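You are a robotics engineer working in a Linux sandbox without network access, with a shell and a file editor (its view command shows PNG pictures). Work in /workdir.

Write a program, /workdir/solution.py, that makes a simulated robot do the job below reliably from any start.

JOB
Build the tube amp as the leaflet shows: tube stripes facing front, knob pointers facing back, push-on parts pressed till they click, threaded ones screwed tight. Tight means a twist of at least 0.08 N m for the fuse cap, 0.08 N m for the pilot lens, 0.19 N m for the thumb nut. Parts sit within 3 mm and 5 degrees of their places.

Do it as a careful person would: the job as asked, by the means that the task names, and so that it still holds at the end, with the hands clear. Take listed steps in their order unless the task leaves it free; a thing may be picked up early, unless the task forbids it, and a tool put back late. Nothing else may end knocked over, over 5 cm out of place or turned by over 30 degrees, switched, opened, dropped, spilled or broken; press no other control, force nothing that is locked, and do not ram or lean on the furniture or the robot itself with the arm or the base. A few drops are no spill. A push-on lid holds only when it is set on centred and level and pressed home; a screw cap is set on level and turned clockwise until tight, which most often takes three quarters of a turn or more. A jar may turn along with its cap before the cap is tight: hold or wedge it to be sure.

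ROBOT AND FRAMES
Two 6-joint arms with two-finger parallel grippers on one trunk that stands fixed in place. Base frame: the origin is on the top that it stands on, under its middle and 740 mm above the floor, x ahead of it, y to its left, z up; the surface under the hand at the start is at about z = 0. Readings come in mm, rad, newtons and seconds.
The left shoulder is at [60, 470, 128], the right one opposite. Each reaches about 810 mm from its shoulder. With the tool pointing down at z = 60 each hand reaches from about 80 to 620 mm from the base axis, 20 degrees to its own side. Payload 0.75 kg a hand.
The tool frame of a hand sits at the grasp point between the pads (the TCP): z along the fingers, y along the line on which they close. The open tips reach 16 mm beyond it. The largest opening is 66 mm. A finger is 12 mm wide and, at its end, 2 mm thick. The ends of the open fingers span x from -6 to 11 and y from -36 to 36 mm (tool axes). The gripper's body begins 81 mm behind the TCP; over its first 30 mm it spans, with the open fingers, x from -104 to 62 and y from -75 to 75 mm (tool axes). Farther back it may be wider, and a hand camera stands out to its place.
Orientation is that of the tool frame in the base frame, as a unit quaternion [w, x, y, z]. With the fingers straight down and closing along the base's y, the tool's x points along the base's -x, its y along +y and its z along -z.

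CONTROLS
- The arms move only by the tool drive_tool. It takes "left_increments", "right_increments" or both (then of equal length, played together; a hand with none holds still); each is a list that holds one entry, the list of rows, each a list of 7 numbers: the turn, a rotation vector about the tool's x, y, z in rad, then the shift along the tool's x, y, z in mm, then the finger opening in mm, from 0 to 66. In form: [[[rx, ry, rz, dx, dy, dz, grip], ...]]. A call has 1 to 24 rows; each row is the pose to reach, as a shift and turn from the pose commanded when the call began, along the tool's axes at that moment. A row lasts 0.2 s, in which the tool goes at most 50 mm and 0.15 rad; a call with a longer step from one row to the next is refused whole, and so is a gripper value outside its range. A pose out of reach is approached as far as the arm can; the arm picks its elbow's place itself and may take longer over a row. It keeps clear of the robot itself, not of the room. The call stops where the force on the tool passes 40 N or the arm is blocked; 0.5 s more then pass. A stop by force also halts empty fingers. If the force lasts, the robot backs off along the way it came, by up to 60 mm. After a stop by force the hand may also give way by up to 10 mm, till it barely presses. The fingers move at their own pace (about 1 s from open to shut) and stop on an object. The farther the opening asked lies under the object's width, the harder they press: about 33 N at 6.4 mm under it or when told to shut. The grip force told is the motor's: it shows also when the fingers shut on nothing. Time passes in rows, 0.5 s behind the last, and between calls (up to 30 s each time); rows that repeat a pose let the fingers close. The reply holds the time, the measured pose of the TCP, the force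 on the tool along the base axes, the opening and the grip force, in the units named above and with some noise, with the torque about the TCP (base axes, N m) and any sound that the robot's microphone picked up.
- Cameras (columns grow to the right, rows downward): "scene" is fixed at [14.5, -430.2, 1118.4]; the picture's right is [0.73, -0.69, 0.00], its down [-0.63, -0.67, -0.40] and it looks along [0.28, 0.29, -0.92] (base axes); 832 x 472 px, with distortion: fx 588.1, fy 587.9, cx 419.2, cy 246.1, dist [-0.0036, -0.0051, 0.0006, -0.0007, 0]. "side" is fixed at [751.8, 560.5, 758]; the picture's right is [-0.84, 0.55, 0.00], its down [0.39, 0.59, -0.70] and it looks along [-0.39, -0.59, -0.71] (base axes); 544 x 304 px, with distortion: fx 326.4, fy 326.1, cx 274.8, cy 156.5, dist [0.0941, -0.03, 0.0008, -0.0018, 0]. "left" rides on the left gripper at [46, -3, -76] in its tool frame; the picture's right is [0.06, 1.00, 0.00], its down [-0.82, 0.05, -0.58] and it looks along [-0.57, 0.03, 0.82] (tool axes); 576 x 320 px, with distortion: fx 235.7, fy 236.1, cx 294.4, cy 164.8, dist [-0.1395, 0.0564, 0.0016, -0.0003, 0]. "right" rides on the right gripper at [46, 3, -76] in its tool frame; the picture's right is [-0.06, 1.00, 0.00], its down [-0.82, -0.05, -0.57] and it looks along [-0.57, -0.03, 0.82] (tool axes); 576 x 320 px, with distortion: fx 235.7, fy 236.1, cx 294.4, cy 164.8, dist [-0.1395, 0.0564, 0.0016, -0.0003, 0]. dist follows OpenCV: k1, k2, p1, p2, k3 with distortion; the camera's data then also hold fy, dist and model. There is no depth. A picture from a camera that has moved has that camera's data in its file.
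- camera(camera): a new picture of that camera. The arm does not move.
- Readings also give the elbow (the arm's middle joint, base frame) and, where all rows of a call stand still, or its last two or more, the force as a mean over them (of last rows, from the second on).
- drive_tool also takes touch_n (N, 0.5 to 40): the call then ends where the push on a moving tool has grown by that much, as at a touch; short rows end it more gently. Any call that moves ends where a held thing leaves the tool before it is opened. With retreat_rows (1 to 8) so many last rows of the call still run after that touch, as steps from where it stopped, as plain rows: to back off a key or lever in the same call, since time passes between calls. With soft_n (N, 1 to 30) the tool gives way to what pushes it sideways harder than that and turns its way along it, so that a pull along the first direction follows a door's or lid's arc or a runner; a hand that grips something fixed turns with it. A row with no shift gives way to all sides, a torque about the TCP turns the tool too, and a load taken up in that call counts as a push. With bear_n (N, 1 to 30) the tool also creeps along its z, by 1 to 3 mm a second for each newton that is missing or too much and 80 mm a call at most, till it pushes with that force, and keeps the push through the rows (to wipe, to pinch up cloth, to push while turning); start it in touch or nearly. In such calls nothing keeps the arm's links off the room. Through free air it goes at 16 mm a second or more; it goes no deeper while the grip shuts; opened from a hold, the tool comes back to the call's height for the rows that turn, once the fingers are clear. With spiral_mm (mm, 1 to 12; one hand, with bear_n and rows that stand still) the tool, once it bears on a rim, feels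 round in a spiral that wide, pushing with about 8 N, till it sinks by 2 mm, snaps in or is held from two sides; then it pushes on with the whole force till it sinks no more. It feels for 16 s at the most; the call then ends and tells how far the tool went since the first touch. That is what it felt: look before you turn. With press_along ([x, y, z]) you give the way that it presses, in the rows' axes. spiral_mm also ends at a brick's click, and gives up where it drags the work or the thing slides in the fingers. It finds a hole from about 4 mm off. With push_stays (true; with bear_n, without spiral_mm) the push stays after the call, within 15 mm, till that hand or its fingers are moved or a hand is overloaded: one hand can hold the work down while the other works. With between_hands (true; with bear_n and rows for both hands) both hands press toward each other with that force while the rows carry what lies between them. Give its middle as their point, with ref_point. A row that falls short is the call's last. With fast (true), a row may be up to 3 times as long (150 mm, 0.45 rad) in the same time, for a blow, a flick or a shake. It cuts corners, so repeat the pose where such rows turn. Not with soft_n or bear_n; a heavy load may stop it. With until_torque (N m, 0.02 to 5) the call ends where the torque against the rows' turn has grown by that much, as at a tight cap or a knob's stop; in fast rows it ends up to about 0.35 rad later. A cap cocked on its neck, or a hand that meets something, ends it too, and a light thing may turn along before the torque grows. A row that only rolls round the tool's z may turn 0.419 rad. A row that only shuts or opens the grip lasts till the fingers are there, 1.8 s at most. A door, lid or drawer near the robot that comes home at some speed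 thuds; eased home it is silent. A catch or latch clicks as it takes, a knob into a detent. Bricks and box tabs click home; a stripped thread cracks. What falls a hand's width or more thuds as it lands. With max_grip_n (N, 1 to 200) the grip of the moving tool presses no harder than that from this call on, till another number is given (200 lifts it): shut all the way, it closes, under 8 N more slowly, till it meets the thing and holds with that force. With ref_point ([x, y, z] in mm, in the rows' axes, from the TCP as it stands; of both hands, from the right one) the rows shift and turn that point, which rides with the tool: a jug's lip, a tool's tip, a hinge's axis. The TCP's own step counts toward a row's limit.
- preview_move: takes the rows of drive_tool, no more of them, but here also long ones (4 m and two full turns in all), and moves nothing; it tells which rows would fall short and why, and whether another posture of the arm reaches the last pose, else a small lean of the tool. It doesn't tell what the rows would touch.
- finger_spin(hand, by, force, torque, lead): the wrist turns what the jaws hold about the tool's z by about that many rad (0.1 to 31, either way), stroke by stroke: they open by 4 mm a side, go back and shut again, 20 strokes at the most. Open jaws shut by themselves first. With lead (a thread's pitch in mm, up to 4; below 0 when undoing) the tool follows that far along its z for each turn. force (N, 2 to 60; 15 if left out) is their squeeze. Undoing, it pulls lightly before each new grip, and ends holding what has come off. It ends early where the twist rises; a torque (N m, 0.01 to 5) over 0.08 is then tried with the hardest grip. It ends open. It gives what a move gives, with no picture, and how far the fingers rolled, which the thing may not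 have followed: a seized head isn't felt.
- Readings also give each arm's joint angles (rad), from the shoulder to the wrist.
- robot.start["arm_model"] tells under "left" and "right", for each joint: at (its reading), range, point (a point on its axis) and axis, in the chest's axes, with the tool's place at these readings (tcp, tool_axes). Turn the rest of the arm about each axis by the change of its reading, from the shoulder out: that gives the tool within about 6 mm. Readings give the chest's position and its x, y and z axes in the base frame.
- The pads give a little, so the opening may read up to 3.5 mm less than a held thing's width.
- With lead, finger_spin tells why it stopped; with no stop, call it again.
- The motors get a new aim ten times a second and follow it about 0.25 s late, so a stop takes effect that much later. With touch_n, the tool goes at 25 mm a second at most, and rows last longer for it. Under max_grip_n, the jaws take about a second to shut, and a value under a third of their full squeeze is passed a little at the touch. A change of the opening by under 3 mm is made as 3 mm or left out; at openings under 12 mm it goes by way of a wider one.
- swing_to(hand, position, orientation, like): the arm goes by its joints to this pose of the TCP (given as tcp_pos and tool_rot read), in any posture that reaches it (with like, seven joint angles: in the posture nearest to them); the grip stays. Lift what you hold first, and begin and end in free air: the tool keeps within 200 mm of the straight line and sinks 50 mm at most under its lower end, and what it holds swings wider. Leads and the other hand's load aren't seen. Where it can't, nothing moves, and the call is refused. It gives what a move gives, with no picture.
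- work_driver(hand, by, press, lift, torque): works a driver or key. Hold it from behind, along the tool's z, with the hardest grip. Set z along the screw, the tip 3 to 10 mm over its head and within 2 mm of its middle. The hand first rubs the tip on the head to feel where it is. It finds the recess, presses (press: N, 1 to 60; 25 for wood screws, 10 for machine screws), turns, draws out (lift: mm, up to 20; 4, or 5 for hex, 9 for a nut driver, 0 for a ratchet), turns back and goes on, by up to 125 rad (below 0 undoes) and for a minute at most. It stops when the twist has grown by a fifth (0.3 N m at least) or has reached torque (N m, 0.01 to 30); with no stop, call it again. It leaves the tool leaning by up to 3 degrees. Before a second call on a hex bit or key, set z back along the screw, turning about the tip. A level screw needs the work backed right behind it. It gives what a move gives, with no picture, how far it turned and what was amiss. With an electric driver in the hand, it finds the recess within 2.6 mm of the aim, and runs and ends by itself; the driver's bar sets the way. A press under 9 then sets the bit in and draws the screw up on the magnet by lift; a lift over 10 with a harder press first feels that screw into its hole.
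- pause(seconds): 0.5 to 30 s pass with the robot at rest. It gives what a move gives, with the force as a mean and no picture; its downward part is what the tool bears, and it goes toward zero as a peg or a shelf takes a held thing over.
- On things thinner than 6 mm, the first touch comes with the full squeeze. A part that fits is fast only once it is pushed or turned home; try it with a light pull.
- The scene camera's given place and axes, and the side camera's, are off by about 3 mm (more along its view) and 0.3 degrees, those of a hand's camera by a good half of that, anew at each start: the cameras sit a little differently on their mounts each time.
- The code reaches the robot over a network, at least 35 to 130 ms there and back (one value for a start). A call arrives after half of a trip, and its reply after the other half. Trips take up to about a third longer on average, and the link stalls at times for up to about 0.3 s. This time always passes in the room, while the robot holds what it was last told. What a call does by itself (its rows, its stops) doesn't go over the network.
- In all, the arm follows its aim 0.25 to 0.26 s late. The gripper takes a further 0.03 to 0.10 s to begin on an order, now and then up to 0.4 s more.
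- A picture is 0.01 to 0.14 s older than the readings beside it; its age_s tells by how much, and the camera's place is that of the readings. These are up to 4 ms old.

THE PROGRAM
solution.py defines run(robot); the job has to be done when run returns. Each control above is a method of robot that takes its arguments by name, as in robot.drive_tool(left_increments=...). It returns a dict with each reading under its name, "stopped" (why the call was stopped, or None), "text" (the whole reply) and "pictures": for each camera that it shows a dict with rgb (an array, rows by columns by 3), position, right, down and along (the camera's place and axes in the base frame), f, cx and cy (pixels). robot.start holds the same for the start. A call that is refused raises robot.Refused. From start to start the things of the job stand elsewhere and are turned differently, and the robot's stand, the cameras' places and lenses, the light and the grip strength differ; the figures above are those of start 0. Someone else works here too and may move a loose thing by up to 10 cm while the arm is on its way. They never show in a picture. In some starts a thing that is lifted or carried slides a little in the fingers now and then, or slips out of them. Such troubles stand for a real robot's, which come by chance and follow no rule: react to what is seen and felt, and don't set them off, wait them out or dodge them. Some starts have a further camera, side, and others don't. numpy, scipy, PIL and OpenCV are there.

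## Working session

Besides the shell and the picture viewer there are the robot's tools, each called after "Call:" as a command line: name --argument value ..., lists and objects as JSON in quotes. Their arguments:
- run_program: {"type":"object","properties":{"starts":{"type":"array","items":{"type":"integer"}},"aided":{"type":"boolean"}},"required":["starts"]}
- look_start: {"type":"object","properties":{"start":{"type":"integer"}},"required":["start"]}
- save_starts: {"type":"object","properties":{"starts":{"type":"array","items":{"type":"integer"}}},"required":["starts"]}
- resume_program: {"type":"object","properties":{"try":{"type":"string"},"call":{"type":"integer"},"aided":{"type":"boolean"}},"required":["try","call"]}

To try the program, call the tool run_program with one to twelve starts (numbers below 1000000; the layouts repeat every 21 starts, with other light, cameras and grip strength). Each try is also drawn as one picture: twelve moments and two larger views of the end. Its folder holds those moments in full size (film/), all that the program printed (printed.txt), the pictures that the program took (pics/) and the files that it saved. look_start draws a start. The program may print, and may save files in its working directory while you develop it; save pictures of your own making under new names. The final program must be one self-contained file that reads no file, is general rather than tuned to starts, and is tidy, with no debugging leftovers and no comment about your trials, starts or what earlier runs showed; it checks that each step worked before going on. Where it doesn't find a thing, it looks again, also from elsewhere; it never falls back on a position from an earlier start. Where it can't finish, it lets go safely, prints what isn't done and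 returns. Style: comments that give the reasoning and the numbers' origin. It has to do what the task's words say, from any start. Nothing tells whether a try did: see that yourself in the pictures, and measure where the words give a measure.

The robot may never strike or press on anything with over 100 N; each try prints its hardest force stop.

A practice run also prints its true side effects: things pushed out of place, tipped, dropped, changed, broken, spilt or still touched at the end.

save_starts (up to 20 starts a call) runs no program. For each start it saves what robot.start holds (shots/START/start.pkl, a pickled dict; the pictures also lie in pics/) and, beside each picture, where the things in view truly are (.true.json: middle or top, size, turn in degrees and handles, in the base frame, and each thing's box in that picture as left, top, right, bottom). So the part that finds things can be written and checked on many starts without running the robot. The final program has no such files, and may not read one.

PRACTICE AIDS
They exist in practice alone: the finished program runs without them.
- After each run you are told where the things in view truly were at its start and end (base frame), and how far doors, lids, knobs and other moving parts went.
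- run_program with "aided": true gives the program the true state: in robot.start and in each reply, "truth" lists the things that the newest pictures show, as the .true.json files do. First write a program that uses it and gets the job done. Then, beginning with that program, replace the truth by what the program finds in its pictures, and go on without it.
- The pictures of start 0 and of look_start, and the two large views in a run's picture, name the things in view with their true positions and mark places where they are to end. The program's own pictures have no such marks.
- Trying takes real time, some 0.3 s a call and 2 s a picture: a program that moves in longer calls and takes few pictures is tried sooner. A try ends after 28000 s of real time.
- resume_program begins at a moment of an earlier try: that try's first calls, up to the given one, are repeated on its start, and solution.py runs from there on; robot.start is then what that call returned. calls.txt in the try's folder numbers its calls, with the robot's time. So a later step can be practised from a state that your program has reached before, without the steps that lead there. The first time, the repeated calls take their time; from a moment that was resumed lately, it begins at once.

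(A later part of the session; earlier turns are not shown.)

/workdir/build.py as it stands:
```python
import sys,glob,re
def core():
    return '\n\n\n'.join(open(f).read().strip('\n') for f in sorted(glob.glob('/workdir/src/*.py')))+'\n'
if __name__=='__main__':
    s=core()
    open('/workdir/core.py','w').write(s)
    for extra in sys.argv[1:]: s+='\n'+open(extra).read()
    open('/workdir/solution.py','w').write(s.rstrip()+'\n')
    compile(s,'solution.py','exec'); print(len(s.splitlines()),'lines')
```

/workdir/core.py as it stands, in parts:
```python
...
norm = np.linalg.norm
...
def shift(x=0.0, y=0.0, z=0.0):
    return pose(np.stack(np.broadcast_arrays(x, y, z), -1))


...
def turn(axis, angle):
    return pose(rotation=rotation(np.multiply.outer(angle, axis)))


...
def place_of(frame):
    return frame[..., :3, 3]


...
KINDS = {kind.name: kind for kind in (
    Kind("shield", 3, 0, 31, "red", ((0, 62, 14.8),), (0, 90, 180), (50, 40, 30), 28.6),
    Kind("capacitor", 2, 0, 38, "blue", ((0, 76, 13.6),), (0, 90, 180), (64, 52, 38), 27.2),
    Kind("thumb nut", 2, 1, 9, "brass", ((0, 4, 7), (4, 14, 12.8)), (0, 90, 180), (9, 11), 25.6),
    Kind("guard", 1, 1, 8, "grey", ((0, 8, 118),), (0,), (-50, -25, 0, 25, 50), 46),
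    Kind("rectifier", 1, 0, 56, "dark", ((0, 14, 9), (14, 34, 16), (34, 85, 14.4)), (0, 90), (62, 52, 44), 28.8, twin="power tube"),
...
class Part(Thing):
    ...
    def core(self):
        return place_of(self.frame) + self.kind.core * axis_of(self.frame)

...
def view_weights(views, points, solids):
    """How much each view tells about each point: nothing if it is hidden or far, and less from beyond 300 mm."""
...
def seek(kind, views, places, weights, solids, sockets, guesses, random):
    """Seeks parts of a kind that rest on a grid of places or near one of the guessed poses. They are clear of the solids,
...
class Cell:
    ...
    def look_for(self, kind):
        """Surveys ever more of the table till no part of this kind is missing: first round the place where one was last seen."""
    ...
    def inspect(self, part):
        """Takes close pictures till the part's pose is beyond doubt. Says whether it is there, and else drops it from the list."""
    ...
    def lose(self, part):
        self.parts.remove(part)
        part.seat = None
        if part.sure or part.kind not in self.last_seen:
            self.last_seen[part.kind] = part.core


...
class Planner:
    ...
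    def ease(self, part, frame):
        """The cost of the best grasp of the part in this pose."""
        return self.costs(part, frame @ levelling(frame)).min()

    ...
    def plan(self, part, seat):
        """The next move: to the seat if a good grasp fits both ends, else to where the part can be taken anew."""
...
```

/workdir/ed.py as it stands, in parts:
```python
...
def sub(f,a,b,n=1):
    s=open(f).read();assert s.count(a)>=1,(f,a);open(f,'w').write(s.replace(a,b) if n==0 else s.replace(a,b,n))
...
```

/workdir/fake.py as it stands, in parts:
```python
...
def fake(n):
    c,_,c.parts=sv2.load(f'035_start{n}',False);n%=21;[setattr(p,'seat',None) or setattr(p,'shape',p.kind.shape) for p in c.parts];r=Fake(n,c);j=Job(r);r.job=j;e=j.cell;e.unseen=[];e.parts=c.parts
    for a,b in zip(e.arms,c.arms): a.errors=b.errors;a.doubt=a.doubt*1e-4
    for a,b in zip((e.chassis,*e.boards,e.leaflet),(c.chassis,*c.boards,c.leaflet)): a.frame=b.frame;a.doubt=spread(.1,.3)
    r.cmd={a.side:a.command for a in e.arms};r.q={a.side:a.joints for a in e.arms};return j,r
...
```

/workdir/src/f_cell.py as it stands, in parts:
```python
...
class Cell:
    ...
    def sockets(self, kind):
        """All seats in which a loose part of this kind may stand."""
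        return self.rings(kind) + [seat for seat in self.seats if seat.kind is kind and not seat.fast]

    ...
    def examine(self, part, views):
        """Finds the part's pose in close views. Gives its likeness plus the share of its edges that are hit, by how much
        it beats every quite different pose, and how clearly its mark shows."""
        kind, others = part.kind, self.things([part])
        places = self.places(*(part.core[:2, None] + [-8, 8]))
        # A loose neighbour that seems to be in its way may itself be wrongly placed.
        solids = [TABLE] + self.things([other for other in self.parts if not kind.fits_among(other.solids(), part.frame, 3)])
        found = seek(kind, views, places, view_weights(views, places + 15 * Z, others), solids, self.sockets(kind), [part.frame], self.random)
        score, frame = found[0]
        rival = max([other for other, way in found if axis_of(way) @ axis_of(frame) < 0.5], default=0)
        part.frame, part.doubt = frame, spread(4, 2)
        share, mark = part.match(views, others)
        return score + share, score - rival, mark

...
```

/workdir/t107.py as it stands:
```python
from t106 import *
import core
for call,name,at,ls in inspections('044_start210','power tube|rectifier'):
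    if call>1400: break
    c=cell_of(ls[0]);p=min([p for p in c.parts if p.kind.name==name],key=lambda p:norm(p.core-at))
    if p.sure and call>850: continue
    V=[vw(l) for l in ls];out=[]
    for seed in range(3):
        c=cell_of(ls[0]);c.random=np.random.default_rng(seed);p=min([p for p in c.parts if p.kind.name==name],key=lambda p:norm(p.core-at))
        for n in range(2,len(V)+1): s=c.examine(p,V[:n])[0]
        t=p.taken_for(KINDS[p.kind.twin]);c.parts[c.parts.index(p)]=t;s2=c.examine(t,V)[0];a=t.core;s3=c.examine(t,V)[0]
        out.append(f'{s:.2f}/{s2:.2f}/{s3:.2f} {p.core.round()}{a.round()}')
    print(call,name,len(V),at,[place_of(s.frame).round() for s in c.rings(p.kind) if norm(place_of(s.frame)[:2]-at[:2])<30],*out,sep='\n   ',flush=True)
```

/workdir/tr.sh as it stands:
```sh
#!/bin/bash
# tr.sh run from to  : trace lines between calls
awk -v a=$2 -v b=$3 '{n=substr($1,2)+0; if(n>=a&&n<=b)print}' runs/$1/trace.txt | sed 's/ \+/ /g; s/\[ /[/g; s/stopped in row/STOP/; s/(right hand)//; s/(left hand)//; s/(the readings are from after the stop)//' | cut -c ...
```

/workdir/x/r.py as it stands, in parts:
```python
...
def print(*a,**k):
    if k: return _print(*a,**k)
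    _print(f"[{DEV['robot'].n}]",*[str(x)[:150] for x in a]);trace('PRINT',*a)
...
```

```bash
cd /workdir && cat > /tmp/e.py <<'E'
import sys
sys.path.insert(0,'/workdir')
from ed import *
f='src/f_cell.py'
sub(f,'''        found = seek(kind, views, places, view_weights(views, places + 15 * Z, others), solids, self.sockets(kind), [part.frame], self.random)
''','''        sockets = self.sockets(kind)
        guesses = [part.frame] + [seat.frame for seat in sockets if norm(place_of(seat.frame) + kind.core * Z - part.core) < 25]
        found = seek(kind, views, places, view_weights(views, places + 15 * Z, others), solids, sockets, guesses, self.random)
''')
E
python3 /tmp/e.py; python3 build.py; python3 t107.py | tail -14; for r in 210 211 213 216 217 221 230; do echo $r; ./sm.sh 044_start$r "READ_MARK" 120; done; cat t103.py
```

```text
2339 lines
   3
   [291. 192.  69.]
   [array([290., 193.,  10.])]
   1.33/1.03/1.02 [291. 193.  69.][290. 193.  65.]
   1.34/0.98/1.02 [291. 192.  68.][292. 193.  69.]
   1.32/1.00/0.95 [291. 193.  69.][291. 193.  67.]
1365
   rectifier
   3
   [295. 182.  62.]
   [array([290., 193.,  10.])]
   0.59/1.12/1.12 [298. 178.  60.][290. 193.  69.]
   0.61/1.12/0.98 [300. 200.  58.][290. 193.  69.]
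   0.79/1.17/1.30 [297. 181.  56.][291. 193.  69.]
210
[397] READ_MARK 3.0 rel[0. 0.1 -0.3] tilt0.3 yaw3 TRUE-est [0.9 -1.3 0.3] tilt 0/0 yaw 1
[433] READ_MARK 3.0 rel[-0.1 0.1 -0.3] tilt0.2 yaw3 TRUE-est [1.1 -0.7 0.3] tilt 0/0 yaw 1
[466] READ_MARK 0.9 rel[-0.1 0.1 -0.5] tilt0.4 yaw1 TRUE-est [0.3 -1.1 0.5] tilt 0/0 yaw 0
211
[392] READ_MARK 1.0 rel[0.2 -0. -0.5] tilt0.5 yaw1 TRUE-est [0.3 0.3 0.5] tilt 0/1 yaw 0
[453] READ_MARK 5.9 rel[-0.1 -0.3 -0.1] tilt0.2 yaw6 TRUE-est [-0.1 0.3 0.1] tilt 0/0 yaw -1
[496] READ_MARK -0.1 rel[-0.2 -0.2 -0.4] tilt0.5 yaw-0 TRUE-est [-0.2 1.4 0.4] tilt 0/1 yaw 0
[534] READ_MARK 0.2 rel[0.2 0.3 0.5] tilt0.2 yaw0 TRUE-est [-0.1 1.4 -0.5] tilt 0/0 yaw -0
[867] READ_MARK 0.3 rel[-0.1 0.5 -0.2] tilt0.4 yaw0 TRUE-est [-0.9 2.1 -0.3] tilt 0/0 yaw -1
[903] READ_MARK 0.2 rel[-0. 0.5 -0. ] tilt0.5 yaw0 TRUE-est [0.1 1.1 -0.5] tilt 0/1 yaw -0
[939] READ_MARK 0.7 rel[0.1 0.1 -0.1] tilt0.9 yaw1 TRUE-est [-0.2 0.5 -0.4] tilt 0/1 yaw 0
213
[425] READ_MARK -0.6 rel[0.1 -0. -0.4] tilt0.6 yaw-1 TRUE-est [0.5 1.5 0.4] tilt 0/1 yaw 1
[467] READ_MARK 0.7 rel[0. -0.1 -0.4] tilt0.4 yaw1 TRUE-est [0.1 1.4 0.4] tilt 0/0 yaw 0
[534] READ_MARK -1.4 rel[0. -0.1 -0.5] tilt0.5 yaw-1 TRUE-est [0.8 1.3 0.5] tilt 0/0 yaw 0
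[1043] READ_MARK -0.6 rel[0.1 0.2 -0.2] tilt0.3 yaw-1 TRUE-est [0.5 0.9 -0.3] tilt 0/0 yaw -0
[1078] READ_MARK -0.5 rel[0.1 0.3 -0. ] tilt0.8 yaw-0 TRUE-est [0.4 0.6 -0.5] tilt 0/1 yaw 0
[1108] READ_MARK -0.3 rel[-0.2 -0.1 -0.4] tilt0.3 yaw-0 TRUE-est [0.2 0.7 -0.1] tilt 0/0 yaw -1
216
[361] READ_MARK -0.6 rel[0. -0. -0.7] tilt0.2 yaw-1 TRUE-est [-1. 0. 0.7] tilt 0/0 yaw 1
[398] READ_MARK -1.0 rel[-0.2 0.2 -0.4] tilt0.1 yaw-1 TRUE-est [-1.2 -0.2 0.4] tilt 0/0 yaw 1
[453] READ_MARK 0.2 rel[0. -0.1 -0.3] tilt0.4 yaw0 TRUE-est [-1. 0.1 0.3] tilt 0/0 yaw -0
[911] READ_MARK -0.5 rel[-0.2 0.2 -0.4] tilt0.3 yaw-1 TRUE-est [-1.4 -0. -0.1] tilt 0/0 yaw 1
[977] READ_MARK 1.4 rel[-0.3 -0.1 -0.5] tilt0.3 yaw1 TRUE-est [-1.1 -0.1 0. ] tilt 0/0 yaw -1
[1047] READ_MARK 0.4 rel[-0.3 0.1 -0.6] tilt0.5 yaw0 TRUE-est [-1.3 0. 0.1] tilt 0/0 yaw -0
217
[468] READ_MARK -1.0 rel[0. -0.1 -0.3] tilt0.1 yaw-1 TRUE-est [0.8 1.3 0.3] tilt 0/0 yaw -0
[512] READ_MARK -0.4 rel[0. -0. -0.2] tilt0.8 yaw-0 TRUE-est [0.8 0.8 0.2] tilt 0/1 yaw 0
[555] READ_MARK 0.9 rel[-0.1 0. -0.4] tilt0.2 yaw1 TRUE-est [0.7 1.1 0.4] tilt 0/0 yaw 0
[1029] READ_MARK -2.3 rel[0.3 -0.3 0. ] tilt0.3 yaw-2 TRUE-est [-0.8 0.9 -0.5] tilt 0/0 yaw 0
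[1064] READ_MARK -0.1 rel[-0. 0.6 0. ] tilt0.8 yaw-0 TRUE-est [0.2 1. -0.5] tilt 0/1 yaw 0
[1103] READ_MARK 0.0 rel[0.1 0.4 0.3] tilt1.0 yaw0 TRUE-est [1.1 0.6 -0.8] tilt 0/1 yaw -0
221
[390] READ_MARK 0.5 rel[0.1 0.2 -0.3] tilt0.1 yaw1 TRUE-est [0.3 0.8 0.3] tilt 0/0 yaw 0
[430] READ_MARK -0.3 rel[0. -0. 0.] tilt0.4 yaw-0 TRUE-est [0.3 0.3 -0. ] tilt 0/0 yaw 0
[465] READ_MARK -1.0 rel[0.2 0.2 -0.2] tilt0.1 yaw-1 TRUE-est [0.5 0.2 0.2] tilt 0/0 yaw 1
[801] READ_MARK -0.1 rel[-0.2 0.3 -0.3] tilt0.5 yaw-0 TRUE-est [0.1 2.6 -0.2] tilt 0/1 yaw 0
[837] READ_MARK 0.2 rel[0.1 0.2 -0.3] tilt0.4 yaw0 TRUE-est [0.2 0.9 -0.2] tilt 0/0 yaw -0
[871] READ_MARK -0.1 rel[0.2 0.3 -0.3] tilt0.2 yaw-0 TRUE-est [0.1 1.2 -0.2] tilt 0/0 yaw 0
230
[406] READ_MARK 0.5 rel[-0.1 -0.2 -0.4] tilt0.5 yaw0 TRUE-est [-0.2 -1. 0.4] tilt 0/1 yaw -0
[445] READ_MARK 1.8 rel[0. 0. -0.4] tilt0.2 yaw2 TRUE-est [-0. -0.8 0.4] tilt 0/0 yaw 0
[480] READ_MARK 1.2 rel[-0. 0. -0.6] tilt0.3 yaw1 TRUE-est [0.1 -0.2 0.6] tilt 0/0 yaw -0
[1189] READ_MARK 0.2 rel[-0. 0.3 0. ] tilt0.4 yaw0 TRUE-est [-0.6 -0.9 -0.5] tilt 0/0 yaw -0
[1230] READ_MARK -0.8 rel[-0.2 0.4 -0. ] tilt1.2 yaw-1 TRUE-est [-0.1 -0.6 -0.5] tilt 0/1 yaw -0
[1269] READ_MARK -1.0 rel[0.2 -0.1 -0.2] tilt0.6 yaw-1 TRUE-est [-0.5 -0.6 -0.3] tilt 0/1 yaw 0
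import glob,re,numpy as np,collections
rows=collections.defaultdict(list)
for f in sorted(glob.glob('runs/03[6-9]*/trace.txt')+glob.glob('runs/04[03-9]*/trace.txt')):
    kind=None;ins=None
    for l in open(f):
        m=re.search(r'SEAT \d+ (.*)',l)
        if m: kind=m.group(1).strip()
        m=re.search(r'INSPECT (\w+ ?\w*)@.* yaw (-?\d+)',l)
        if m and m.group(1)==kind: ins=int(m.group(2))
        m=re.search(r'READ_MARK (-?[\d.]+) .* yaw (-?\d+)',l)
        if m: rows[kind!='knob',f[5:8]>'043'].append((float(m.group(1)),int(m.group(2)),ins if ins is not None else 0,f[5:17]))
for k,r in rows.items():
    a=np.array([x[:3] for x in r],float);t=a[:,0]+a[:,1]
    print('tube' if k[0] else 'knob','new' if k[1] else 'old',len(a),'read err sd %.2f max %.0f'%(a[:,1].std(),abs(a[:,1]).max()),'true sd %.2f'%t.std(),'inspect sd %.2f'%a[:,2].std(),'hist |read|',np.histogram(abs(a[:,0]),[0,1,2,3,3.5,4,6,99])[0], 'accepted true>4:',[(x[3],x[0],x[1]) for x,tt in zip(r,t) if abs(x[0])<=4 and abs(tt)>4])
```

```bash
cd /workdir && ./tr.sh 044_start230 640 1045 170 | grep -v "look l\|look r\|travel\|MATCH\|EXAMINE\|move_to\|grip>" | cut -c1-150 | head -150
```

```text
[645] SIGHT True 0.86 moved [0.2 0.4 -0. 0.3 -0.2 0.1] TRUE-est [-1.6 -1.3 0.2] tilt 1/0
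[649] l sink>feel_for_hole 2 {'bear_n': 8, 'spiral_mm': 2, 'press_along': [0.88, 0.01, 0.48]} t1481 p[-111.7 -56.6 122.8] w28.6 F[-1.6 -13.3 3.8] Tz0.
[650] l set_in>relax 1 t1482 p[-111.8 -56.7 122.8] w28.6 F[-1.2 -12.6 -0.5] Tz0.11/0.12 
[652] SIGHT True 0.95 moved [0.7 0.9 -0. -0.7 0.6 0. ] TRUE-est [-2. -0.7 -0. ] tilt 1/1
[654] SIGHT True 0.93 moved [0.3 -0.3 0. 0.1 0.2 -0. ] TRUE-est [-1.8 -0.8 0.3] tilt 0/1
[662] SIGHT True 0.83 moved [0. -0. -0. 0.5 -0.3 0.2] TRUE-est [-1.3 -1.4 -0.4] tilt 1/0
[667] l sink>feel_for_hole 2 {'bear_n': 8, 'spiral_mm': 3, 'press_along': [0.89, 0.02, 0.46]} t1513 p[-112.9 -51.5 117.9] w28.6 F[1.7 6.5 -2.3] Tz-0.1
[668] l set_in>relax 1 t1514 p[-113.7 -52.4 119.2] w28.6 F[-0.8 -4.9 -3. ] Tz0.02/0.18 
[670] SIGHT True 0.98 moved [-1.7 -2.4 -0.1 2. -1.8 -3.3] TRUE-est [-1.5 -0.9 -0.1] tilt 5/5
[670] SET_IN TROUBLE the shield has levered another part out
[670] FILL TROUBLE the shield has levered another part out
[670] PRINT Trouble: the shield has levered another part out.
[671] l empty_hands>relax 1 t1519 p[-114.8 -51.4 186.3] w28.6 F[0.9 5.8 -3. ] Tz-0.01/-0.17 
[674] SIGHT True 0.94 moved [0.5 1.3 -0.2 -0.1 0.1 0.8] TRUE-est [-1.1 -1. 2. ] tilt 89/90
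[675] l empty_hands>set_in 3 t1530 p[155.3 227.3 36.9] w28.6 F[1.4 -0.5 3.9] Tz-0.04/0.02 
[676] l empty_hands>set_in 5 t1531 p[153.9 228.6 30.1] w28.6 F[1.7 0.2 7. ] Tz-0.04/-0.05 
[676] SET_IN rel[1.7 -0.3 -0.4] tilt0.2 yaw-0
[677] l open_and_rise>set_fingers 1 t1532 p[153.8 228.8 28.1] w38.6 F[-0.8 0.8 1.9] Tz0.00/0.00 
[681] PLAN_PRESS right tilt 0
[685] r press_on_top>settle 2 t1551 p[-106.9 -58.4 136.2] w9.7 F[4.7 10.4 -0.3] Tz-0.05/0.05 
[687] r press_on_top>press 7 t1555 p[-106. -58.6 126.9] w9.7 F[-3.4 -6. 12.4] Tz0.02/-0.02 heard: snap
[688] r press>relax 2 t1556 p[-106. -58.6 127. ] w9.7 F[-0.7 -1.2 1.6] Tz0.02/-0.02 
[688] PRESS None 
[690] r press_on_top>set_fingers 1 t1559 p[-105.9 -59.7 137.4] w30.5 F[1.9 2.4 1.6] Tz0.00/-0.01 
[690] SEAT 8 shield
[697] INSPECT shield@[350. 237. 23.] ax[92. -38. 0.] TRUE-est [-1.7 -1.1 0.3] tilt 90/90
[697] PLAN shield left cost 2.5 tilt 45/45 at [-1.8 -0.2 51.8] to seat stroke 0.0
[699] SIGHT True 0.86 moved [-5.1 2.4 -0.6 0.8 0.3 1. ] TRUE-est [-2.1 -1.2 0.1] tilt 90/90
[708] SIGHT True 0.91 moved [-0.4 -0.9 -0. 0.2 -0. -0.8] TRUE-est [-0.5 -1.7 -1.1] tilt 2/2
[710] SIGHT True 0.93 moved [-0.4 -0.2 -0. -0.3 -0.2 -0.5] TRUE-est [-0.6 -1.3 -0.5] tilt 0/1
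[714] SIGHT True 0.91 moved [-0.3 -0.2 -0. -0.2 -0.2 -0.3] TRUE-est [-0.4 -1.7 -1.3] tilt 1/1
[719] l sink>feel_for_hole 2 {'bear_n': 8, 'spiral_mm': 1.5, 'press_along': [0.71, 0.01, 0.7]} t1630 p[-99.1 -57.5 117.9] w28.6 F[-1.1 2. 0.6] Tz0.01/
[720] l set_in>lower 6 t1632 p[-99.8 -58.1 118.1] w28.6 F[-7.8 14.7 0.8] Tz-0.04/0.17 
[720] SET_IN rel[-0.6 -0.3 2.6] tilt0.6 yaw-160
[721] l push_on>press 11 t1635 p[-99.9 -58.6 117.3] w28.6 F[-4.2 5.5 14.9] Tz-0.10/0.04 
[722] l push_on>press 7 t1637 p[-99.9 -58.7 116.9] w28.6 F[-6.2 9. 20. ] Tz0.01/0.07 
[723] l push_on>press 7 t1639 p[-99.8 -57.6 115.7] w28.6 F[2.9 -2.7 33. ] Tz-0.00/-0.25 heard: snap
[724] l press>relax 8 t1641 p[-99.6 -57.3 116.3] w28.6 F[1.2 -0.1 -1.8] Tz0.00/-0.04 
[724] PRESS None rel[-0.4 1.1 0.7] tilt0.7 yaw-160
[725] l open_and_rise>set_fingers 1 t1642 p[-99.6 -57.8 117.1] w38.6 F[-3.7 5.7 -1.4] Tz-0.01/0.06 
[727] SIGHT True 0.93 moved [0.6 -0.5 1.7 -0.1 -0.2 -0.6] rel[-0. -0.1 0.8] tilt0.4 yaw-160 TRUE-est [-0.2 -1.3 -0.8] tilt 0/0
[727] CHECK_SEATED 0.8 rel[-0. -0.1 0.8] tilt0.4 yaw-160 TRUE-est [-0.2 -1.3 -0.8] tilt 0/0
[727] SEAT 9 shield
[736] INSPECT TROUBLE the shield@[420. 341. 23.] ax[-100. 1. -10.] 
[736] FILL TROUBLE a shield is not where it seemed to be
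[736] PRINT Trouble: a shield is not where it seemed to be.
[750] FIND_PARTS missing [] shield@[384. 205. 22.] ax[-99. -15. -2.]
[755] INSPECT shield@[383. 205. 23.] ax[-99. -12. 0.] TRUE-est [-1.2 0.2 0.3] tilt 90/90
[755] SEAT 9 shield
[759] INSPECT shield@[383. 205. 23.] ax[-99. -13. 0.] TRUE-est [-1.1 -0.1 0.3] tilt 90/90
[759] PLAN shield left cost 3.7 tilt 0/0 at [-2.5 -0.2 30. ] to [186.8 171.5 14.8] stroke 0.0
[763] SIGHT True 0.81 moved [-6.1 -1.3 -0.3 -0.2 -0.4 0.4] TRUE-est [-0.9 0.2 0.3] tilt 90/90
[769] SIGHT True 0.76 moved [0.1 -0.1 -0.2 -1.1 0.3 0.3] TRUE-est [-1.5 -0.8 0.8] tilt 90/90
[770] l bring>set_in 3 t1747 p[-75.7 210.1 30.3] w29.2 F[-0.9 -0.1 3.7] Tz0.03/-0.04 
[771] l bring>set_in 5 t1749 p[-75. 210.5 24.9] w29.2 F[-0.7 -2.4 16.7] Tz0.03/-0.04 
[771] SET_IN rel[0.2 1.1 0.1] tilt0.2 yaw-4
[772] l open_and_rise>set_fingers 1 t1750 p[-74.4 211.5 21.7] w39.2 F[-0.5 -1.7 3.7] Tz0.04/-0.05 
[778] INSPECT shield@[162. 154. 14.] ax[-86. -51. 0.] TRUE-est [-1.2 -1.3 0.6] tilt 90/90
[778] PLAN shield right cost 2.3 tilt 30/60 at [-2.2 -0. 41.2] to seat stroke 0.0
[785] SIGHT True 0.93 moved [3.4 2.4 -0.2 -0.7 -0.8 1.2] TRUE-est [-1.5 -1.2 0.3] tilt 90/90
[794] SIGHT True 0.92 moved [0.1 -0.2 0. -1.1 0.4 0. ] TRUE-est [-0.4 -1. -0.3] tilt 2/2
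[796] SIGHT True 0.95 moved [-0. -0.1 0. -0.4 0.2 0.3] TRUE-est [0.1 -0.1 -0.3] tilt 0/0
[803] SIGHT True 0.89 moved [-0. -0. -0. -0.2 0.1 0.3] TRUE-est [0.3 -0.3 0.3] tilt 0/0
[809] r sink>feel_for_hole 2 {'bear_n': 8, 'spiral_mm': 1.5, 'press_along': [-0.87, -0.0, 0.5]} t1831 p[-65.5 -59.3 100.1] w28.4 F[-1.7 -3.2 2.4] Tz-0
[810] r set_in>lower 3 t1833 p[-65.9 -59.6 100.4] w28.4 F[1.7 9.9 -2. ] Tz0.03/-0.09 
[810] SET_IN rel[-0. 1.3 1.3] tilt0.4 yaw0
[811] r push_on>press 11 t1836 p[-65.7 -59.9 99.9] w28.4 F[-0.9 -2.2 16.6] Tz0.06/-0.11 
[812] r push_on>press 5 t1837 p[-65.8 -59.9 99.8] w28.4 F[3.1 -5.8 21.8] Tz-0.02/0.30 
[813] r push_on>press 5 t1839 p[-66.2 -59.5 98.9] w28.4 F[4.5 3.6 29.5] Tz0.02/-0.04 heard: snap
[814] r press>relax 4 t1840 p[-66. -59.6 98.8] w28.4 F[1.8 1.9 -7. ] Tz-0.08/0.03 
[814] PRESS None rel[-0.2 1.4 -0.3] tilt0.6 yaw-0
[815] r open_and_rise>set_fingers 1 t1842 p[-66.1 -59.5 98.8] w38.3 F[-0.1 -0.9 0.4] Tz-0.06/0.04 
[817] SIGHT True 0.96 moved [0.2 -0.3 3. -0.6 -0.4 2.1] rel[-0. -0.1 0.2] tilt0.1 yaw-0 TRUE-est [0.1 -0.5 -0.2] tilt 0/0
[817] CHECK_SEATED 0.2 rel[-0. -0.1 0.2] tilt0.1 yaw-0 TRUE-est [0.1 -0.5 -0.2] tilt 0/0
[817] SEAT 10 shield
[824] INSPECT shield@[379. 516. 15.] ax[97. -26. 0.] TRUE-est [-2. -0.8 0.3] tilt 90/90
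[824] PLAN shield left cost 1.5 tilt 45/45 at [-1.8 -0. 41.8] to seat stroke 0.3
[828] SIGHT True 0.89 moved [-6.4 5.4 0.3 -0.1 -0.3 1.2] TRUE-est [-2. -0.6 0.6] tilt 90/92
[835] SIGHT True 0.69 moved [3.4 -1. -0.1 -0.4 1.4 -0.7] TRUE-est [-0.4 -1.1 -0.2] tilt 1/0
[837] SIGHT True 0.70 moved [6.7 -1.8 -0. 0.2 2.2 -0.5] TRUE-est [0.4 -1.5 0.3] tilt 1/0
[844] SIGHT True 0.71 moved [7. -1.7 0.1 0.3 2.1 -0.4] TRUE-est [0.4 -1.4 0. ] tilt 1/0
[850] l sink>feel_for_hole 2 {'bear_n': 8, 'spiral_mm': 1.5, 'press_along': [0.7, -0.0, 0.72]} t1919 p[-8.9 -56.9 114.9] w28.6 F[0.4 0.7 -0.1] Tz0.07/
[851] l set_in>relax 1 t1920 p[-8.5 -57.5 116.6] w28.6 F[-3.3 3.9 -3.8] Tz-0.01/0.12 
[853] SIGHT True 0.78 moved [7.1 -2.1 -0. 0.2 1.6 -0.6] TRUE-est [0.1 -2.6 -2.4] tilt 0/4
[855] SIGHT True 0.75 moved [2.7 -1.2 0. 0.1 -1.9 -2.8] TRUE-est [0.3 -1.3 -1. ] tilt 4/2
[860] l sink>feel_for_hole 2 {'bear_n': 8, 'spiral_mm': 2, 'press_along': [0.77, -0.01, 0.64]} t1939 p[-10.7 -58. 114.2] w28.6 F[2.4 -1.9 1.9] Tz0.03/
[861] l set_in>relax 1 t1940 p[-10.4 -58. 114.4] w28.6 F[-1.1 1.8 -3.9] Tz-0.05/-0.13 
[863] SIGHT True 0.89 moved [1.9 -1. -0. 0.9 1.4 -0.9] TRUE-est [0. -1.2 -0.5] tilt 0/1
[865] SIGHT True 0.85 moved [0.1 -0.1 0. 0.1 0.1 -0. ] TRUE-est [0.8 -0.6 0.2] tilt 1/1
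[875] SIGHT True 0.84 moved [0.6 -0.2 0.1 0.1 0.3 0.2] TRUE-est [0.4 -0.6 0.2] tilt 1/0
[879] l sink>feel_for_hole 2 {'bear_n': 8, 'spiral_mm': 3, 'press_along': [0.8, -0.01, 0.6]} t1968 p[-8.1 -55.5 114.3] w28.6 F[-5.5 8. -0.2] Tz-0.05/0
[880] l set_in>relax 1 t1969 p[-7.5 -56.1 114.8] w28.6 F[0.2 0.2 -1.8] Tz0.04/-0.21 
[882] SIGHT True 0.84 moved [1.8 -0.4 0. 0.3 1.4 0. ] TRUE-est [0.4 -0.9 0.4] tilt 0/0
[884] SIGHT True 0.88 moved [0.5 -0. 0. 0. 0.2 0.1] TRUE-est [0.1 -1.1 -0.2] tilt 1/1
[890] l sink>feel_for_hole 2 {'bear_n': 8, 'spiral_mm': 3, 'press_along': [0.82, -0.01, 0.57]} t1992 p[-9.8 -52.4 105.3] w28.6 F[-0.9 3.2 2.8] Tz-0.07
[892] SIGHT True 0.89 moved [1.1 -0.7 0.2 0.5 0.9 0.2] TRUE-est [0.7 -1.3 0.7] tilt 1/1
[900] l sink>feel_for_hole 2 {'bear_n': 8, 'spiral_mm': 3, 'press_along': [0.83, -0.0, 0.56]} t2022 p[-9.9 -56.1 104.5] w28.6 F[1.5 -1.2 1.9] Tz-0.05/
[901] l set_in>lower 4 t2023 p[-9.6 -55.6 104.2] w28.6 F[5.2 -8.3 3.6] Tz0.04/-0.22 
[902] l set_in>relax 2 t2024 p[-9.4 -55.5 104.8] w28.6 F[-1.8 0.9 -3.3] Tz-0.05/0.24 
[904] SIGHT True 0.82 moved [2. 0.3 0.2 -0.2 1.5 1.5] TRUE-est [0.2 -0.6 -0. ] tilt 1/1
[904] SET_IN TROUBLE the shield does not go into its place
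[904] FILL TROUBLE the shield does not go into its place
[904] PRINT Trouble: the shield does not go into its place.
[905] l empty_hands>relax 1 t2030 p[-6.6 -54.8 173.9] w28.6 F[-3.5 2.3 -2.8] Tz-0.04/0.17 
[908] SIGHT True 0.90 moved [2. 0.4 0.4 0.2 -0.3 0.7] TRUE-est [-2.2 -1. 0.2] tilt 89/90
[909] l empty_hands>set_in 2 t2040 p[236.5 500.3 23.8] w28.6 F[2.6 0.4 2.7] Tz0.01/0.03 
[910] l empty_hands>set_in 4 t2041 p[236.1 501.1 21.1] w28.6 F[1.4 -2.5 7.4] Tz-0.05/0.04 
[910] SET_IN rel[-0.6 -0.4 -0.4] tilt0.2 yaw0
[911] l open_and_rise>set_fingers 1 t2042 p[236.4 502.3 18. ] w38.6 F[0.6 -1.6 3.6] Tz0.01/0.00 
[914] PLAN_PRESS right tilt 0
[918] r press_on_top>settle 2 t2060 p[-10.8 -58.2 133.7] w8.9 F[4.6 7.6 -0.3] Tz0.02/-0.02 
[920] r press_on_top>press 11 t2064 p[-12.6 -59.2 126.9] w8.9 F[2.6 3. 15.3] Tz0.01/-0.01 heard: snap
[921] r press>relax 2 t2065 p[-12.5 -59.2 126.9] w8.9 F[2.6 6.1 4.1] Tz-0.01/0.01 
[921] PRESS None 
[923] r press_on_top>set_fingers 1 t2069 p[-13.4 -60.1 138.7] w30.8 F[-1.7 -2.9 -2.1] Tz0.00/0.00 
[923] SEAT 10 shield
[930] INSPECT shield@[378. 515. 14.] ax[97. -26. -0.] TRUE-est [-1.3 -1.3 0.6] tilt 90/90
[930] PLAN shield left cost 2.7 tilt 45/45 at [-1.8 -0.2 31.8] to seat stroke 0.5
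[932] SIGHT True 0.99 moved [-2.4 2.1 0.2 0.3 -0.3 1.1] TRUE-est [-1.5 -1.1 0.5] tilt 90/91
[939] SIGHT True 0.89 moved [1.6 0. -0. -0.7 0.8 -0.3] TRUE-est [-0.1 -0.2 -0. ] tilt 1/2
[941] SIGHT True 0.94 moved [0.4 -0. -0. -0.3 0.1 -0.1] TRUE-est [0.4 -1.2 -0.6] tilt 1/0
[948] SIGHT True 0.54 moved [-2.8 0.8 -0. -0.3 -0.5 0.2] TRUE-est [0. -0.6 0.8] tilt 1/0
[953] l sink>feel_for_hole 2 {'bear_n': 8, 'spiral_mm': 1.5, 'press_along': [0.72, -0.0, 0.69]} t2139 p[-11.8 -55.9 96.5] w28.6 F[0.4 3.5 4.2] Tz-0.02
[954] l set_in>lower 5 t2140 p[-12.1 -56.8 97.4] w28.4 F[-4.5 2.8 1.8] Tz-0.02/0.18 
[955] l set_in>relax 2 t2141 p[-11.8 -57.1 97.7] w28.4 F[0.5 -0.5 -2.6] Tz-0.01/-0.17 
[957] SIGHT True 0.79 moved [4.5 0.4 0.1 -0.2 2.7 0.6] TRUE-est [0.6 -1.2 0.3] tilt 4/4
[957] SET_IN TROUBLE the shield has levered another part out
[957] FILL TROUBLE the shield has levered another part out
[957] PRINT Trouble: the shield has levered another part out.
[958] l empty_hands>relax 1 t2147 p[-10.6 -59. 166.9] w28.4 F[0.3 1.4 -2.5] Tz-0.02/-0.08 
[961] SIGHT True 0.93 moved [0.3 1.4 0.1 0.2 -0.2 0.7] TRUE-est [-2.4 -0.4 0.4] tilt 89/90
[962] l empty_hands>set_in 2 t2158 p[229.3 504.3 21.9] w28.4 F[7.6 2.2 -2.2] Tz0.01/0.05 
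[963] l empty_hands>set_in 4 t2159 p[230.5 504.6 20.4] w28.4 F[-6.5 -1.9 6.5] Tz-0.07/0.02 
[963] SET_IN rel[-0.4 -1.1 0.6] tilt0.2 yaw0
[964] l open_and_rise>set_fingers 1 t2160 p[230.4 504.5 18.7] w38.3 F[-2.9 -0.8 1.9] Tz-0.03/0.04 
[967] PLAN_PRESS right tilt 0
[971] r press_on_top>settle 2 t2177 p[-13.4 -57.4 134.4] w9.7 F[4.2 5.3 0. ] Tz-0.02/0.02 
[972] r press_on_top>settle 2 t2178 p[-12.5 -58.5 134.3] w9.7 F[-3.7 -5.2 -4.4] Tz-0.00/0.00 
[973] r press_on_top>settle 2 t2179 p[-9.4 -57.1 135.3] w9.7 F[-1.3 -0.7 0.5] Tz0.05/-0.05 
[974] r press_on_top>settle 2 t2180 p[-10.9 -58.8 135.3] w9.7 F[1.2 0.8 -1.2] Tz-0.02/0.02 
[976] r press_on_top>press 7 t2184 p[-12.1 -56.2 126.8] w9.7 F[-1.3 0.2 13.7] Tz0.03/-0.03 
[977] r press_on_top>press 4 t2185 p[-12. -56. 126.8] w9.7 F[5.6 12.1 17.5] Tz0.01/-0.01 heard: snap
[978] r press>relax 2 t2186 p[-12.1 -56. 127.1] w10.0 F[-0.5 -4.6 -2.4] Tz-0.04/0.04 
[978] PRESS None 
[980] r press_on_top>set_fingers 1 t2189 p[-12.3 -55.6 138. ] w30.8 F[-1.6 -2.7 -1. ] Tz0.01/-0.01 
[980] SEAT 10 shield
[987] INSPECT shield@[380. 520. 14.] ax[97. -26. 0.] TRUE-est [-1.7 -0.5 1.1] tilt 90/90
[987] PLAN shield left cost 2.8 tilt 45/45 at [-1.8 0. 41.8] to seat stroke 0.2
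[991] SIGHT True 0.89 moved [3.7 -1.5 0.3 1.3 -0.3 1.4] TRUE-est [-1.4 -0.7 0.5] tilt 90/90
[998] SIGHT True 0.80 moved [-0.3 -0.3 -0. 0.9 0.8 -0.1] TRUE-est [0.9 -1.1 -0.2] tilt 1/1
```

```bash
cd /workdir && cat > t108.py <<'E'
from fake import *
import core
j,r=fake(119);c=j.cell;r.kind=KINDS['knob']
core.seek=lambda kind,views,places,weights,solids,sockets,guesses,random:[(.7,g) for g in guesses] if len(places)<10 else []
p=[p for p in c.parts if p.kind.name=='pilot lens'][0];p.sure=True;p.frame=shift(79,125,5);c.lose(p)
S=Cell.survey
def sv(c,arm,xs,ys,e=()):
    v=S(c,arm,xs,ys,e);print(arm.side,xs,ys,len(v),flush=True);return v
Cell.survey=sv
t=time.time();c.look_for(p.kind);print(r.n,r.pics,time.time()-t,[p.sure for p in c.parts])
# can a lens beside the trunk be taken?
for at in ((25,95),(0,130),(-20,200),(-20,-200),(0,300),(20,-90)):
    q=Part(p.kind,shift(*at,11.7)@turn(Z,1.0)@turn(Y,np.pi/2)@shift(z=-15));c.parts.append(q);print(at,round(j.planner.ease(q,q.frame),1),end=' ')
    try: print(c.inspect(q),end=' ');m=j.planner.plan(q,j.seats[1]);print(m.arm.side,round(m.cost,1))
    except Trouble as e: print(e)
    c.parts.remove(q)
E
python3 t108.py
```

```text
left [-51. 209.] [ 10. 255.] 6
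left (80, 580) [ 10. 505.] 10
right (80, 580) [-580.  -10.] 12
left (-70, 700) [ 10. 560.] 8
right (-70, 700) [-665.  -10.] 12
139 84 17.927905797958374 [True, True, True, True, True, True, True, True, True, True, True, True, True, True, True, True, True, True]
(25, 95) 0.1 True left 2.7
(0, 130) 0.1 True left 3.1
(-20, 200) 0.2 True left 3.9
(-20, -200) 0.1 True left 2.8
(0, 300) 0.6 True left 4.6
(20, -90) 0.1 True right 4.7
```

```bash
cd /workdir && ./tr.sh 044_start210 1138 2061 170 | grep -v "^\[[0-9]*\] [lr] \|look l\|look r\|MATCH\|SIGHT" | cut -c1-170 | awk '/EXAMINE/{e=$0;next} {if(e)print e; e=""; print}' | grep -v "FILL TROUBLE\|SEAT" | head -120
```

```text
[1138] EXAMINE power tube v3 [77, 33, 0]
[1138] INSPECT TROUBLE the power tube@[246. -59. 115.] ax[16. -23. 96.] 
[1138] PRINT Trouble: a power tube is not where it seemed to be.
[1159] FIND_PARTS missing ['power tube'] 
[1159] FIND_PARTS missing ['power tube'] 
[1226] FIND_PARTS missing ['power tube'] 
[1226] FIND_PARTS missing ['power tube'] 
[1226] FIND_PARTS missing ['power tube'] 
[1226] FIND_PARTS missing ['power tube'] 
[1240] EXAMINE power tube v4 [133, 62, 74]
[1240] INSPECT power tube@[290. 254. 70.] ax[-0. -0. 100.] TRUE-est [-1.3 -0.6 -0.2] tilt 0/0 yaw 0
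[1240] PLAN power tube left cost 0.3 tilt 15/15 at [0.3 0.6 60.4] to seat stroke 0.5
[1250] SET_IN TROUBLE the left arm was stopped: STOP 4 : the force on the tool passed its limit at 40 N ; the commanded pose is now the measured one
[1250] PRINT Trouble: the left arm was stopped: STOP 4 : the force on the tool passed its limit at 40 N ; the commanded pose is now the measured one.
[1263] SET_IN rel[-1.2 0.5 -1.7] tilt0.5 yaw-160
[1332] FIND_PARTS missing [] power tube@[268. 190. 99.] ax[-10. -4. 99.]
[1344] EXAMINE power tube v3 [132, 61, 67]
[1344] INSPECT power tube@[291. 192. 69.] ax[-0. -0. 100.] TRUE-est [-0.6 -0.5 0.9] tilt 0/0 yaw -1
[1354] EXAMINE power tube v2 [131, 59, 78]
[1354] INSPECT power tube@[290. 193. 70.] ax[0. 0. 100.] TRUE-est [0. -0.7 -0. ] tilt 0/0 yaw -1
[1354] PLAN power tube left cost 1.6 tilt 15/15 at [0.2 0.6 72.4] to seat stroke 0.7
[1365] EXAMINE rectifier v3 [79, 31, 14]
[1365] INSPECT TROUBLE the rectifier@[295. 182. 62.] ax[4. -10. 99.] 
[1365] PRINT Trouble: a rectifier is not where it seemed to be.
[1382] FIND_PARTS missing ['rectifier'] 
[1382] FIND_PARTS missing ['rectifier'] 
[1448] FIND_PARTS missing ['rectifier'] 
[1448] FIND_PARTS missing ['rectifier'] 
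[1448] FIND_PARTS missing ['rectifier'] 
[1448] FIND_PARTS missing ['rectifier'] 
[1455] EXAMINE power tube v2 [130, 58, 70]
[1455] INSPECT power tube@[290. 193. 69.] ax[-0. -0. 100.] TRUE-est [-0.1 -0.5 0.4] tilt 0/0 yaw 1
[1455] PLAN power tube left cost 1.2 tilt 15/15 at [0.2 0.6 72.4] to seat stroke 0.7
[1466] SET_IN TROUBLE the left arm was stopped: STOP 5 : the force on the tool passed its limit at 40 N ; the commanded pose is now the measured one
[1466] PRINT Trouble: the left arm was stopped: STOP 5 : the force on the tool passed its limit at 40 N ; the commanded pose is now the measured one.
[1479] SET_IN rel[-1.4 2.3 -3.2] tilt0.5 yaw130
[1489] EXAMINE power tube v2 [117, 52, 79]
[1489] INSPECT power tube@[287. 194. 69.] ax[0. 0. 100.] TRUE-est [-0.9 -0.3 0.4] tilt 0/0 yaw 1
[1489] PLAN power tube left cost 1.4 tilt 30/30 at [0.2 1.2 46.2] to seat stroke 1.0
[1501] SET_IN TROUBLE the left arm was stopped on its way: STOP 10 : the force on the tool passed its limit at 40 N ; the commanded pose is now the measured one
[1501] PRINT Trouble: the left arm was stopped on its way: STOP 10 : the force on the tool passed its limit at 40 N ; the commanded pose is now the measured one.
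[1514] SET_IN rel[-0.9 0.2 -0.4] tilt0.1 yaw150
[1524] EXAMINE power tube v2 [123, 54, 68]
[1524] INSPECT power tube@[286. 194. 70.] ax[-0. -0. 100.] TRUE-est [-1.8 -1.6 -0.6] tilt 0/0 yaw 2
[1524] PLAN power tube left cost 1.7 tilt 15/15 at [-0.5 -0.4 41.6] to seat stroke 0.2
[1529] EXAMINE power tube v2 [122, 58, 76]
[1529] INSPECT power tube@[285. 257. 71.] ax[0. 0. 100.] TRUE-est [-1.9 -2.5 -1. ] tilt 0/0 yaw 3
[1529] PLAN power tube left cost 1.7 tilt 15/15 at [-0.5 -0.4 41.6] to seat stroke 0.2
[1540] SET_IN TROUBLE the left arm was stopped: STOP 11 : the force on the tool passed its limit at 40 N ; the commanded pose is now the measured one
[1540] PRINT Trouble: the left arm was stopped: STOP 11 : the force on the tool passed its limit at 40 N ; the commanded pose is now the measured one.
[1554] SET_IN rel[-0.6 0.8 -2.1] tilt0.3 yaw-170
[1563] EXAMINE power tube v2 [114, 52, 78]
[1563] INSPECT power tube@[283. 255. 68.] ax[0. 0. 100.] TRUE-est [-1.6 -0.4 1.3] tilt 0/0 yaw 2
[1563] PLAN power tube left cost 1.7 tilt 30/30 at [-1.2 0.4 72.2] to seat stroke 0.0
[1570] EXAMINE power tube v3 [60, 21, 0]
[1570] INSPECT TROUBLE the power tube@[282. 203. 64.] ax[2. 11. 99.] TRUE-est [14.8 13.7 -14.8] tilt 114/7 yaw -3
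[1570] PRINT Trouble: a power tube is not where it seemed to be.
[1585] FIND_PARTS missing ['rectifier'] power tube@[289. 213. 81.] ax[-9. -0. 100.]
[1595] EXAMINE power tube v3 [70, 5, 12]
[1595] INSPECT TROUBLE the power tube@[301. 228. 15.] ax[95. 29. -12.] TRUE-est [9.1 -9.5 19.3] tilt 114/97 yaw -37
[1595] FIND_PARTS missing ['rectifier'] power tube@[307. 233. 64.] ax[-12. -0. 99.]
[1605] EXAMINE power tube v3 [67, 2, 34]
[1605] INSPECT TROUBLE the power tube@[310. 230. 26.] ax[99. 17. -2.] TRUE-est [-0.3 -12.6 9.6] tilt 114/91 yaw -103
[1681] FIND_PARTS missing ['rectifier'] power tube@[305. 221. 71.] ax[-2. -1. 100.]
[1692] EXAMINE power tube v3 [72, 2, 8]
[1692] INSPECT TROUBLE the power tube@[312. 214. 18.] ax[-23. 97. 4.] TRUE-est [-18.4 13.8 18.4] tilt 114/88 yaw -47
[1692] FIND_PARTS missing ['rectifier'] power tube@[304. 220. 72.] ax[-1. -1. 100.]
[1699] EXAMINE power tube v3 [73, 3, 6]
[1699] INSPECT TROUBLE the power tube@[309. 222. 28.] ax[-58. -75. 33.] TRUE-est [-19.8 -17.1 12.6] tilt 114/71 yaw -29
[1699] FIND_PARTS missing ['rectifier'] power tube@[304. 221. 68.] ax[-4. -3. 100.]
[1707] EXAMINE power tube v3 [60, 6, 0]
[1707] INSPECT TROUBLE the power tube@[285. 226. 26.] ax[94. 35. -2.] TRUE-est [24.3 -6.4 9.4] tilt 114/91 yaw -68
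[1707] FIND_PARTS missing ['rectifier'] power tube@[285. 200. 79.] ax[-4. -5. 100.]
[1718] EXAMINE power tube v3 [53, 12, 41]
[1718] INSPECT TROUBLE the power tube@[281. 195. 79.] ax[-6. -16. 99.] TRUE-est [15.2 17.9 -29.2] tilt 114/10 yaw -10
[1722] EXAMINE power tube v2 [125, 58, 77]
[1722] INSPECT power tube@[284. 256. 70.] ax[-0. 0. 100.] TRUE-est [-1.7 -1.4 -0.7] tilt 0/0 yaw -1
[1722] PLAN power tube left cost 1.7 tilt 30/30 at [-1.2 0.4 72.2] to seat stroke 0.0
[1734] SET_IN TROUBLE the left arm was stopped: STOP 5 : the force on the tool passed its limit at 40 N ; the commanded pose is now the measured one
[1734] PRINT Trouble: the left arm was stopped: STOP 5 : the force on the tool passed its limit at 40 N ; the commanded pose is now the measured one.
[1747] SET_IN rel[-1.2 0.5 -2.3] tilt0.5 yaw60
[1764] FIND_PARTS missing ['rectifier', 'power tube'] 
[1764] FIND_PARTS missing ['rectifier'] power tube@[296. 285. 100.] ax[-5. 2. 100.]
[1776] EXAMINE power tube v3 [69, 25, 42]
[1776] INSPECT TROUBLE the power tube@[287. 253. 79.] ax[-4. -1. 100.] TRUE-est [-9.2 2.6 -9. ] tilt 0/2 yaw 167
[1844] FIND_PARTS missing ['rectifier'] power tube@[290. 211. 89.] ax[2. 6. 100.]
[1856] EXAMINE power tube v3 [68, 26, 27]
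[1856] INSPECT TROUBLE the power tube@[284. 204. 72.] ax[6. 6. 100.] TRUE-est [9.8 12.9 -22.8] tilt 114/5 yaw 128
[1856] FIND_PARTS missing ['rectifier'] power tube@[278. 317. 64.] ax[-2. 1. 100.]
[1866] EXAMINE power tube v3 [36, 10, 16]
[1866] INSPECT TROUBLE the power tube@[272. 314. 63.] ax[-8. -4. 100.] TRUE-est [4.6 -58.7 6.3] tilt 0/5 yaw 60
[1866] FIND_PARTS missing ['rectifier'] power tube@[290. 209. 89.] ax[0. -5. 100.]
[1878] EXAMINE power tube v3 [62, 1, 61]
[1878] INSPECT TROUBLE the power tube@[279. 223. 70.] ax[-18. -2. 98.] TRUE-est [11. -6.9 -20.6] tilt 114/10 yaw 21
[1878] FIND_PARTS missing ['rectifier', 'power tube'] 
[1883] EXAMINE power tube v2 [125, 56, 76]
[1883] INSPECT power tube@[278. 258. 68.] ax[0. -0. 100.] TRUE-est [0.1 -1.6 1.7] tilt 0/0 yaw -1
[1883] PLAN power tube left cost 2.1 tilt 15/15 at [-0.4 -0.5 41.6] to seat stroke 0.3
[1893] SET_IN TROUBLE the left arm was stopped: STOP 15 : the force on the tool passed its limit at 40 N ; the commanded pose is now the measured one
[1893] PRINT Trouble: the left arm was stopped: STOP 15 : the force on the tool passed its limit at 40 N ; the commanded pose is now the measured one.
[1920] SET_IN rel[-2. 1.3 -3. ] tilt0.8 yaw180
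[1937] FIND_PARTS missing ['rectifier'] power tube@[307. 245. 65.] ax[7. -0. 100.]
[1946] EXAMINE power tube v3 [66, 4, 4]
[1946] INSPECT TROUBLE the power tube@[304. 257. 24.] ax[-22. -98. 1.] TRUE-est [4.5 5.3 8. ] tilt 107/90 yaw -133
[1946] FIND_PARTS missing ['rectifier'] power tube@[323. 289. 27.] ax[57. 82. -0.]
[1954] EXAMINE power tube v3 [76, 8, 33]
[1954] INSPECT TROUBLE the power tube@[324. 283. 25.] ax[61. 79. -7.] TRUE-est [-3.8 2.4 5.7] tilt 107/94 yaw 163
[2017] FIND_PARTS missing ['rectifier'] power tube@[302. 259. 67.] ax[4. -5. 100.]
[2026] EXAMINE power tube v3 [74, 0, 28]
[2026] INSPECT TROUBLE the power tube@[311. 264. 19.] ax[32. 95. 2.] TRUE-est [4.7 24.3 13.2] tilt 107/89 yaw 10
[2026] FIND_PARTS missing ['rectifier'] power tube@[300. 261. 66.] ax[1. -9. 100.]
[2036] EXAMINE power tube v3 [78, 1, 22]
[2036] INSPECT TROUBLE the power tube@[324. 276. 19.] ax[64. 76. -14.] TRUE-est [-3.9 9.1 10.7] tilt 107/98 yaw 165
[2036] FIND_PARTS missing ['rectifier'] power tube@[300. 260. 64.] ax[-2. 4. 100.]
[2044] EXAMINE power tube v3 [71, 3, 0]
[2044] INSPECT TROUBLE the power tube@[306. 267. 23.] ax[30. 95. 0.] TRUE-est [9.4 20.9 9.4] tilt 107/90 yaw -118
[2044] FIND_PARTS missing ['rectifier'] power tube@[300. 259. 68.] ax[-1. -12. 99.]
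[2051] EXAMINE power tube v3 [69, 1, 23]
[2051] INSPECT TROUBLE the power tube@[305. 260. 25.] ax[-35. -94. -2.] TRUE-est [2.1 2.9 6.6] tilt 107/91 yaw -87
[2061] EXAMINE power tube v3 [62, 17, 25]
```

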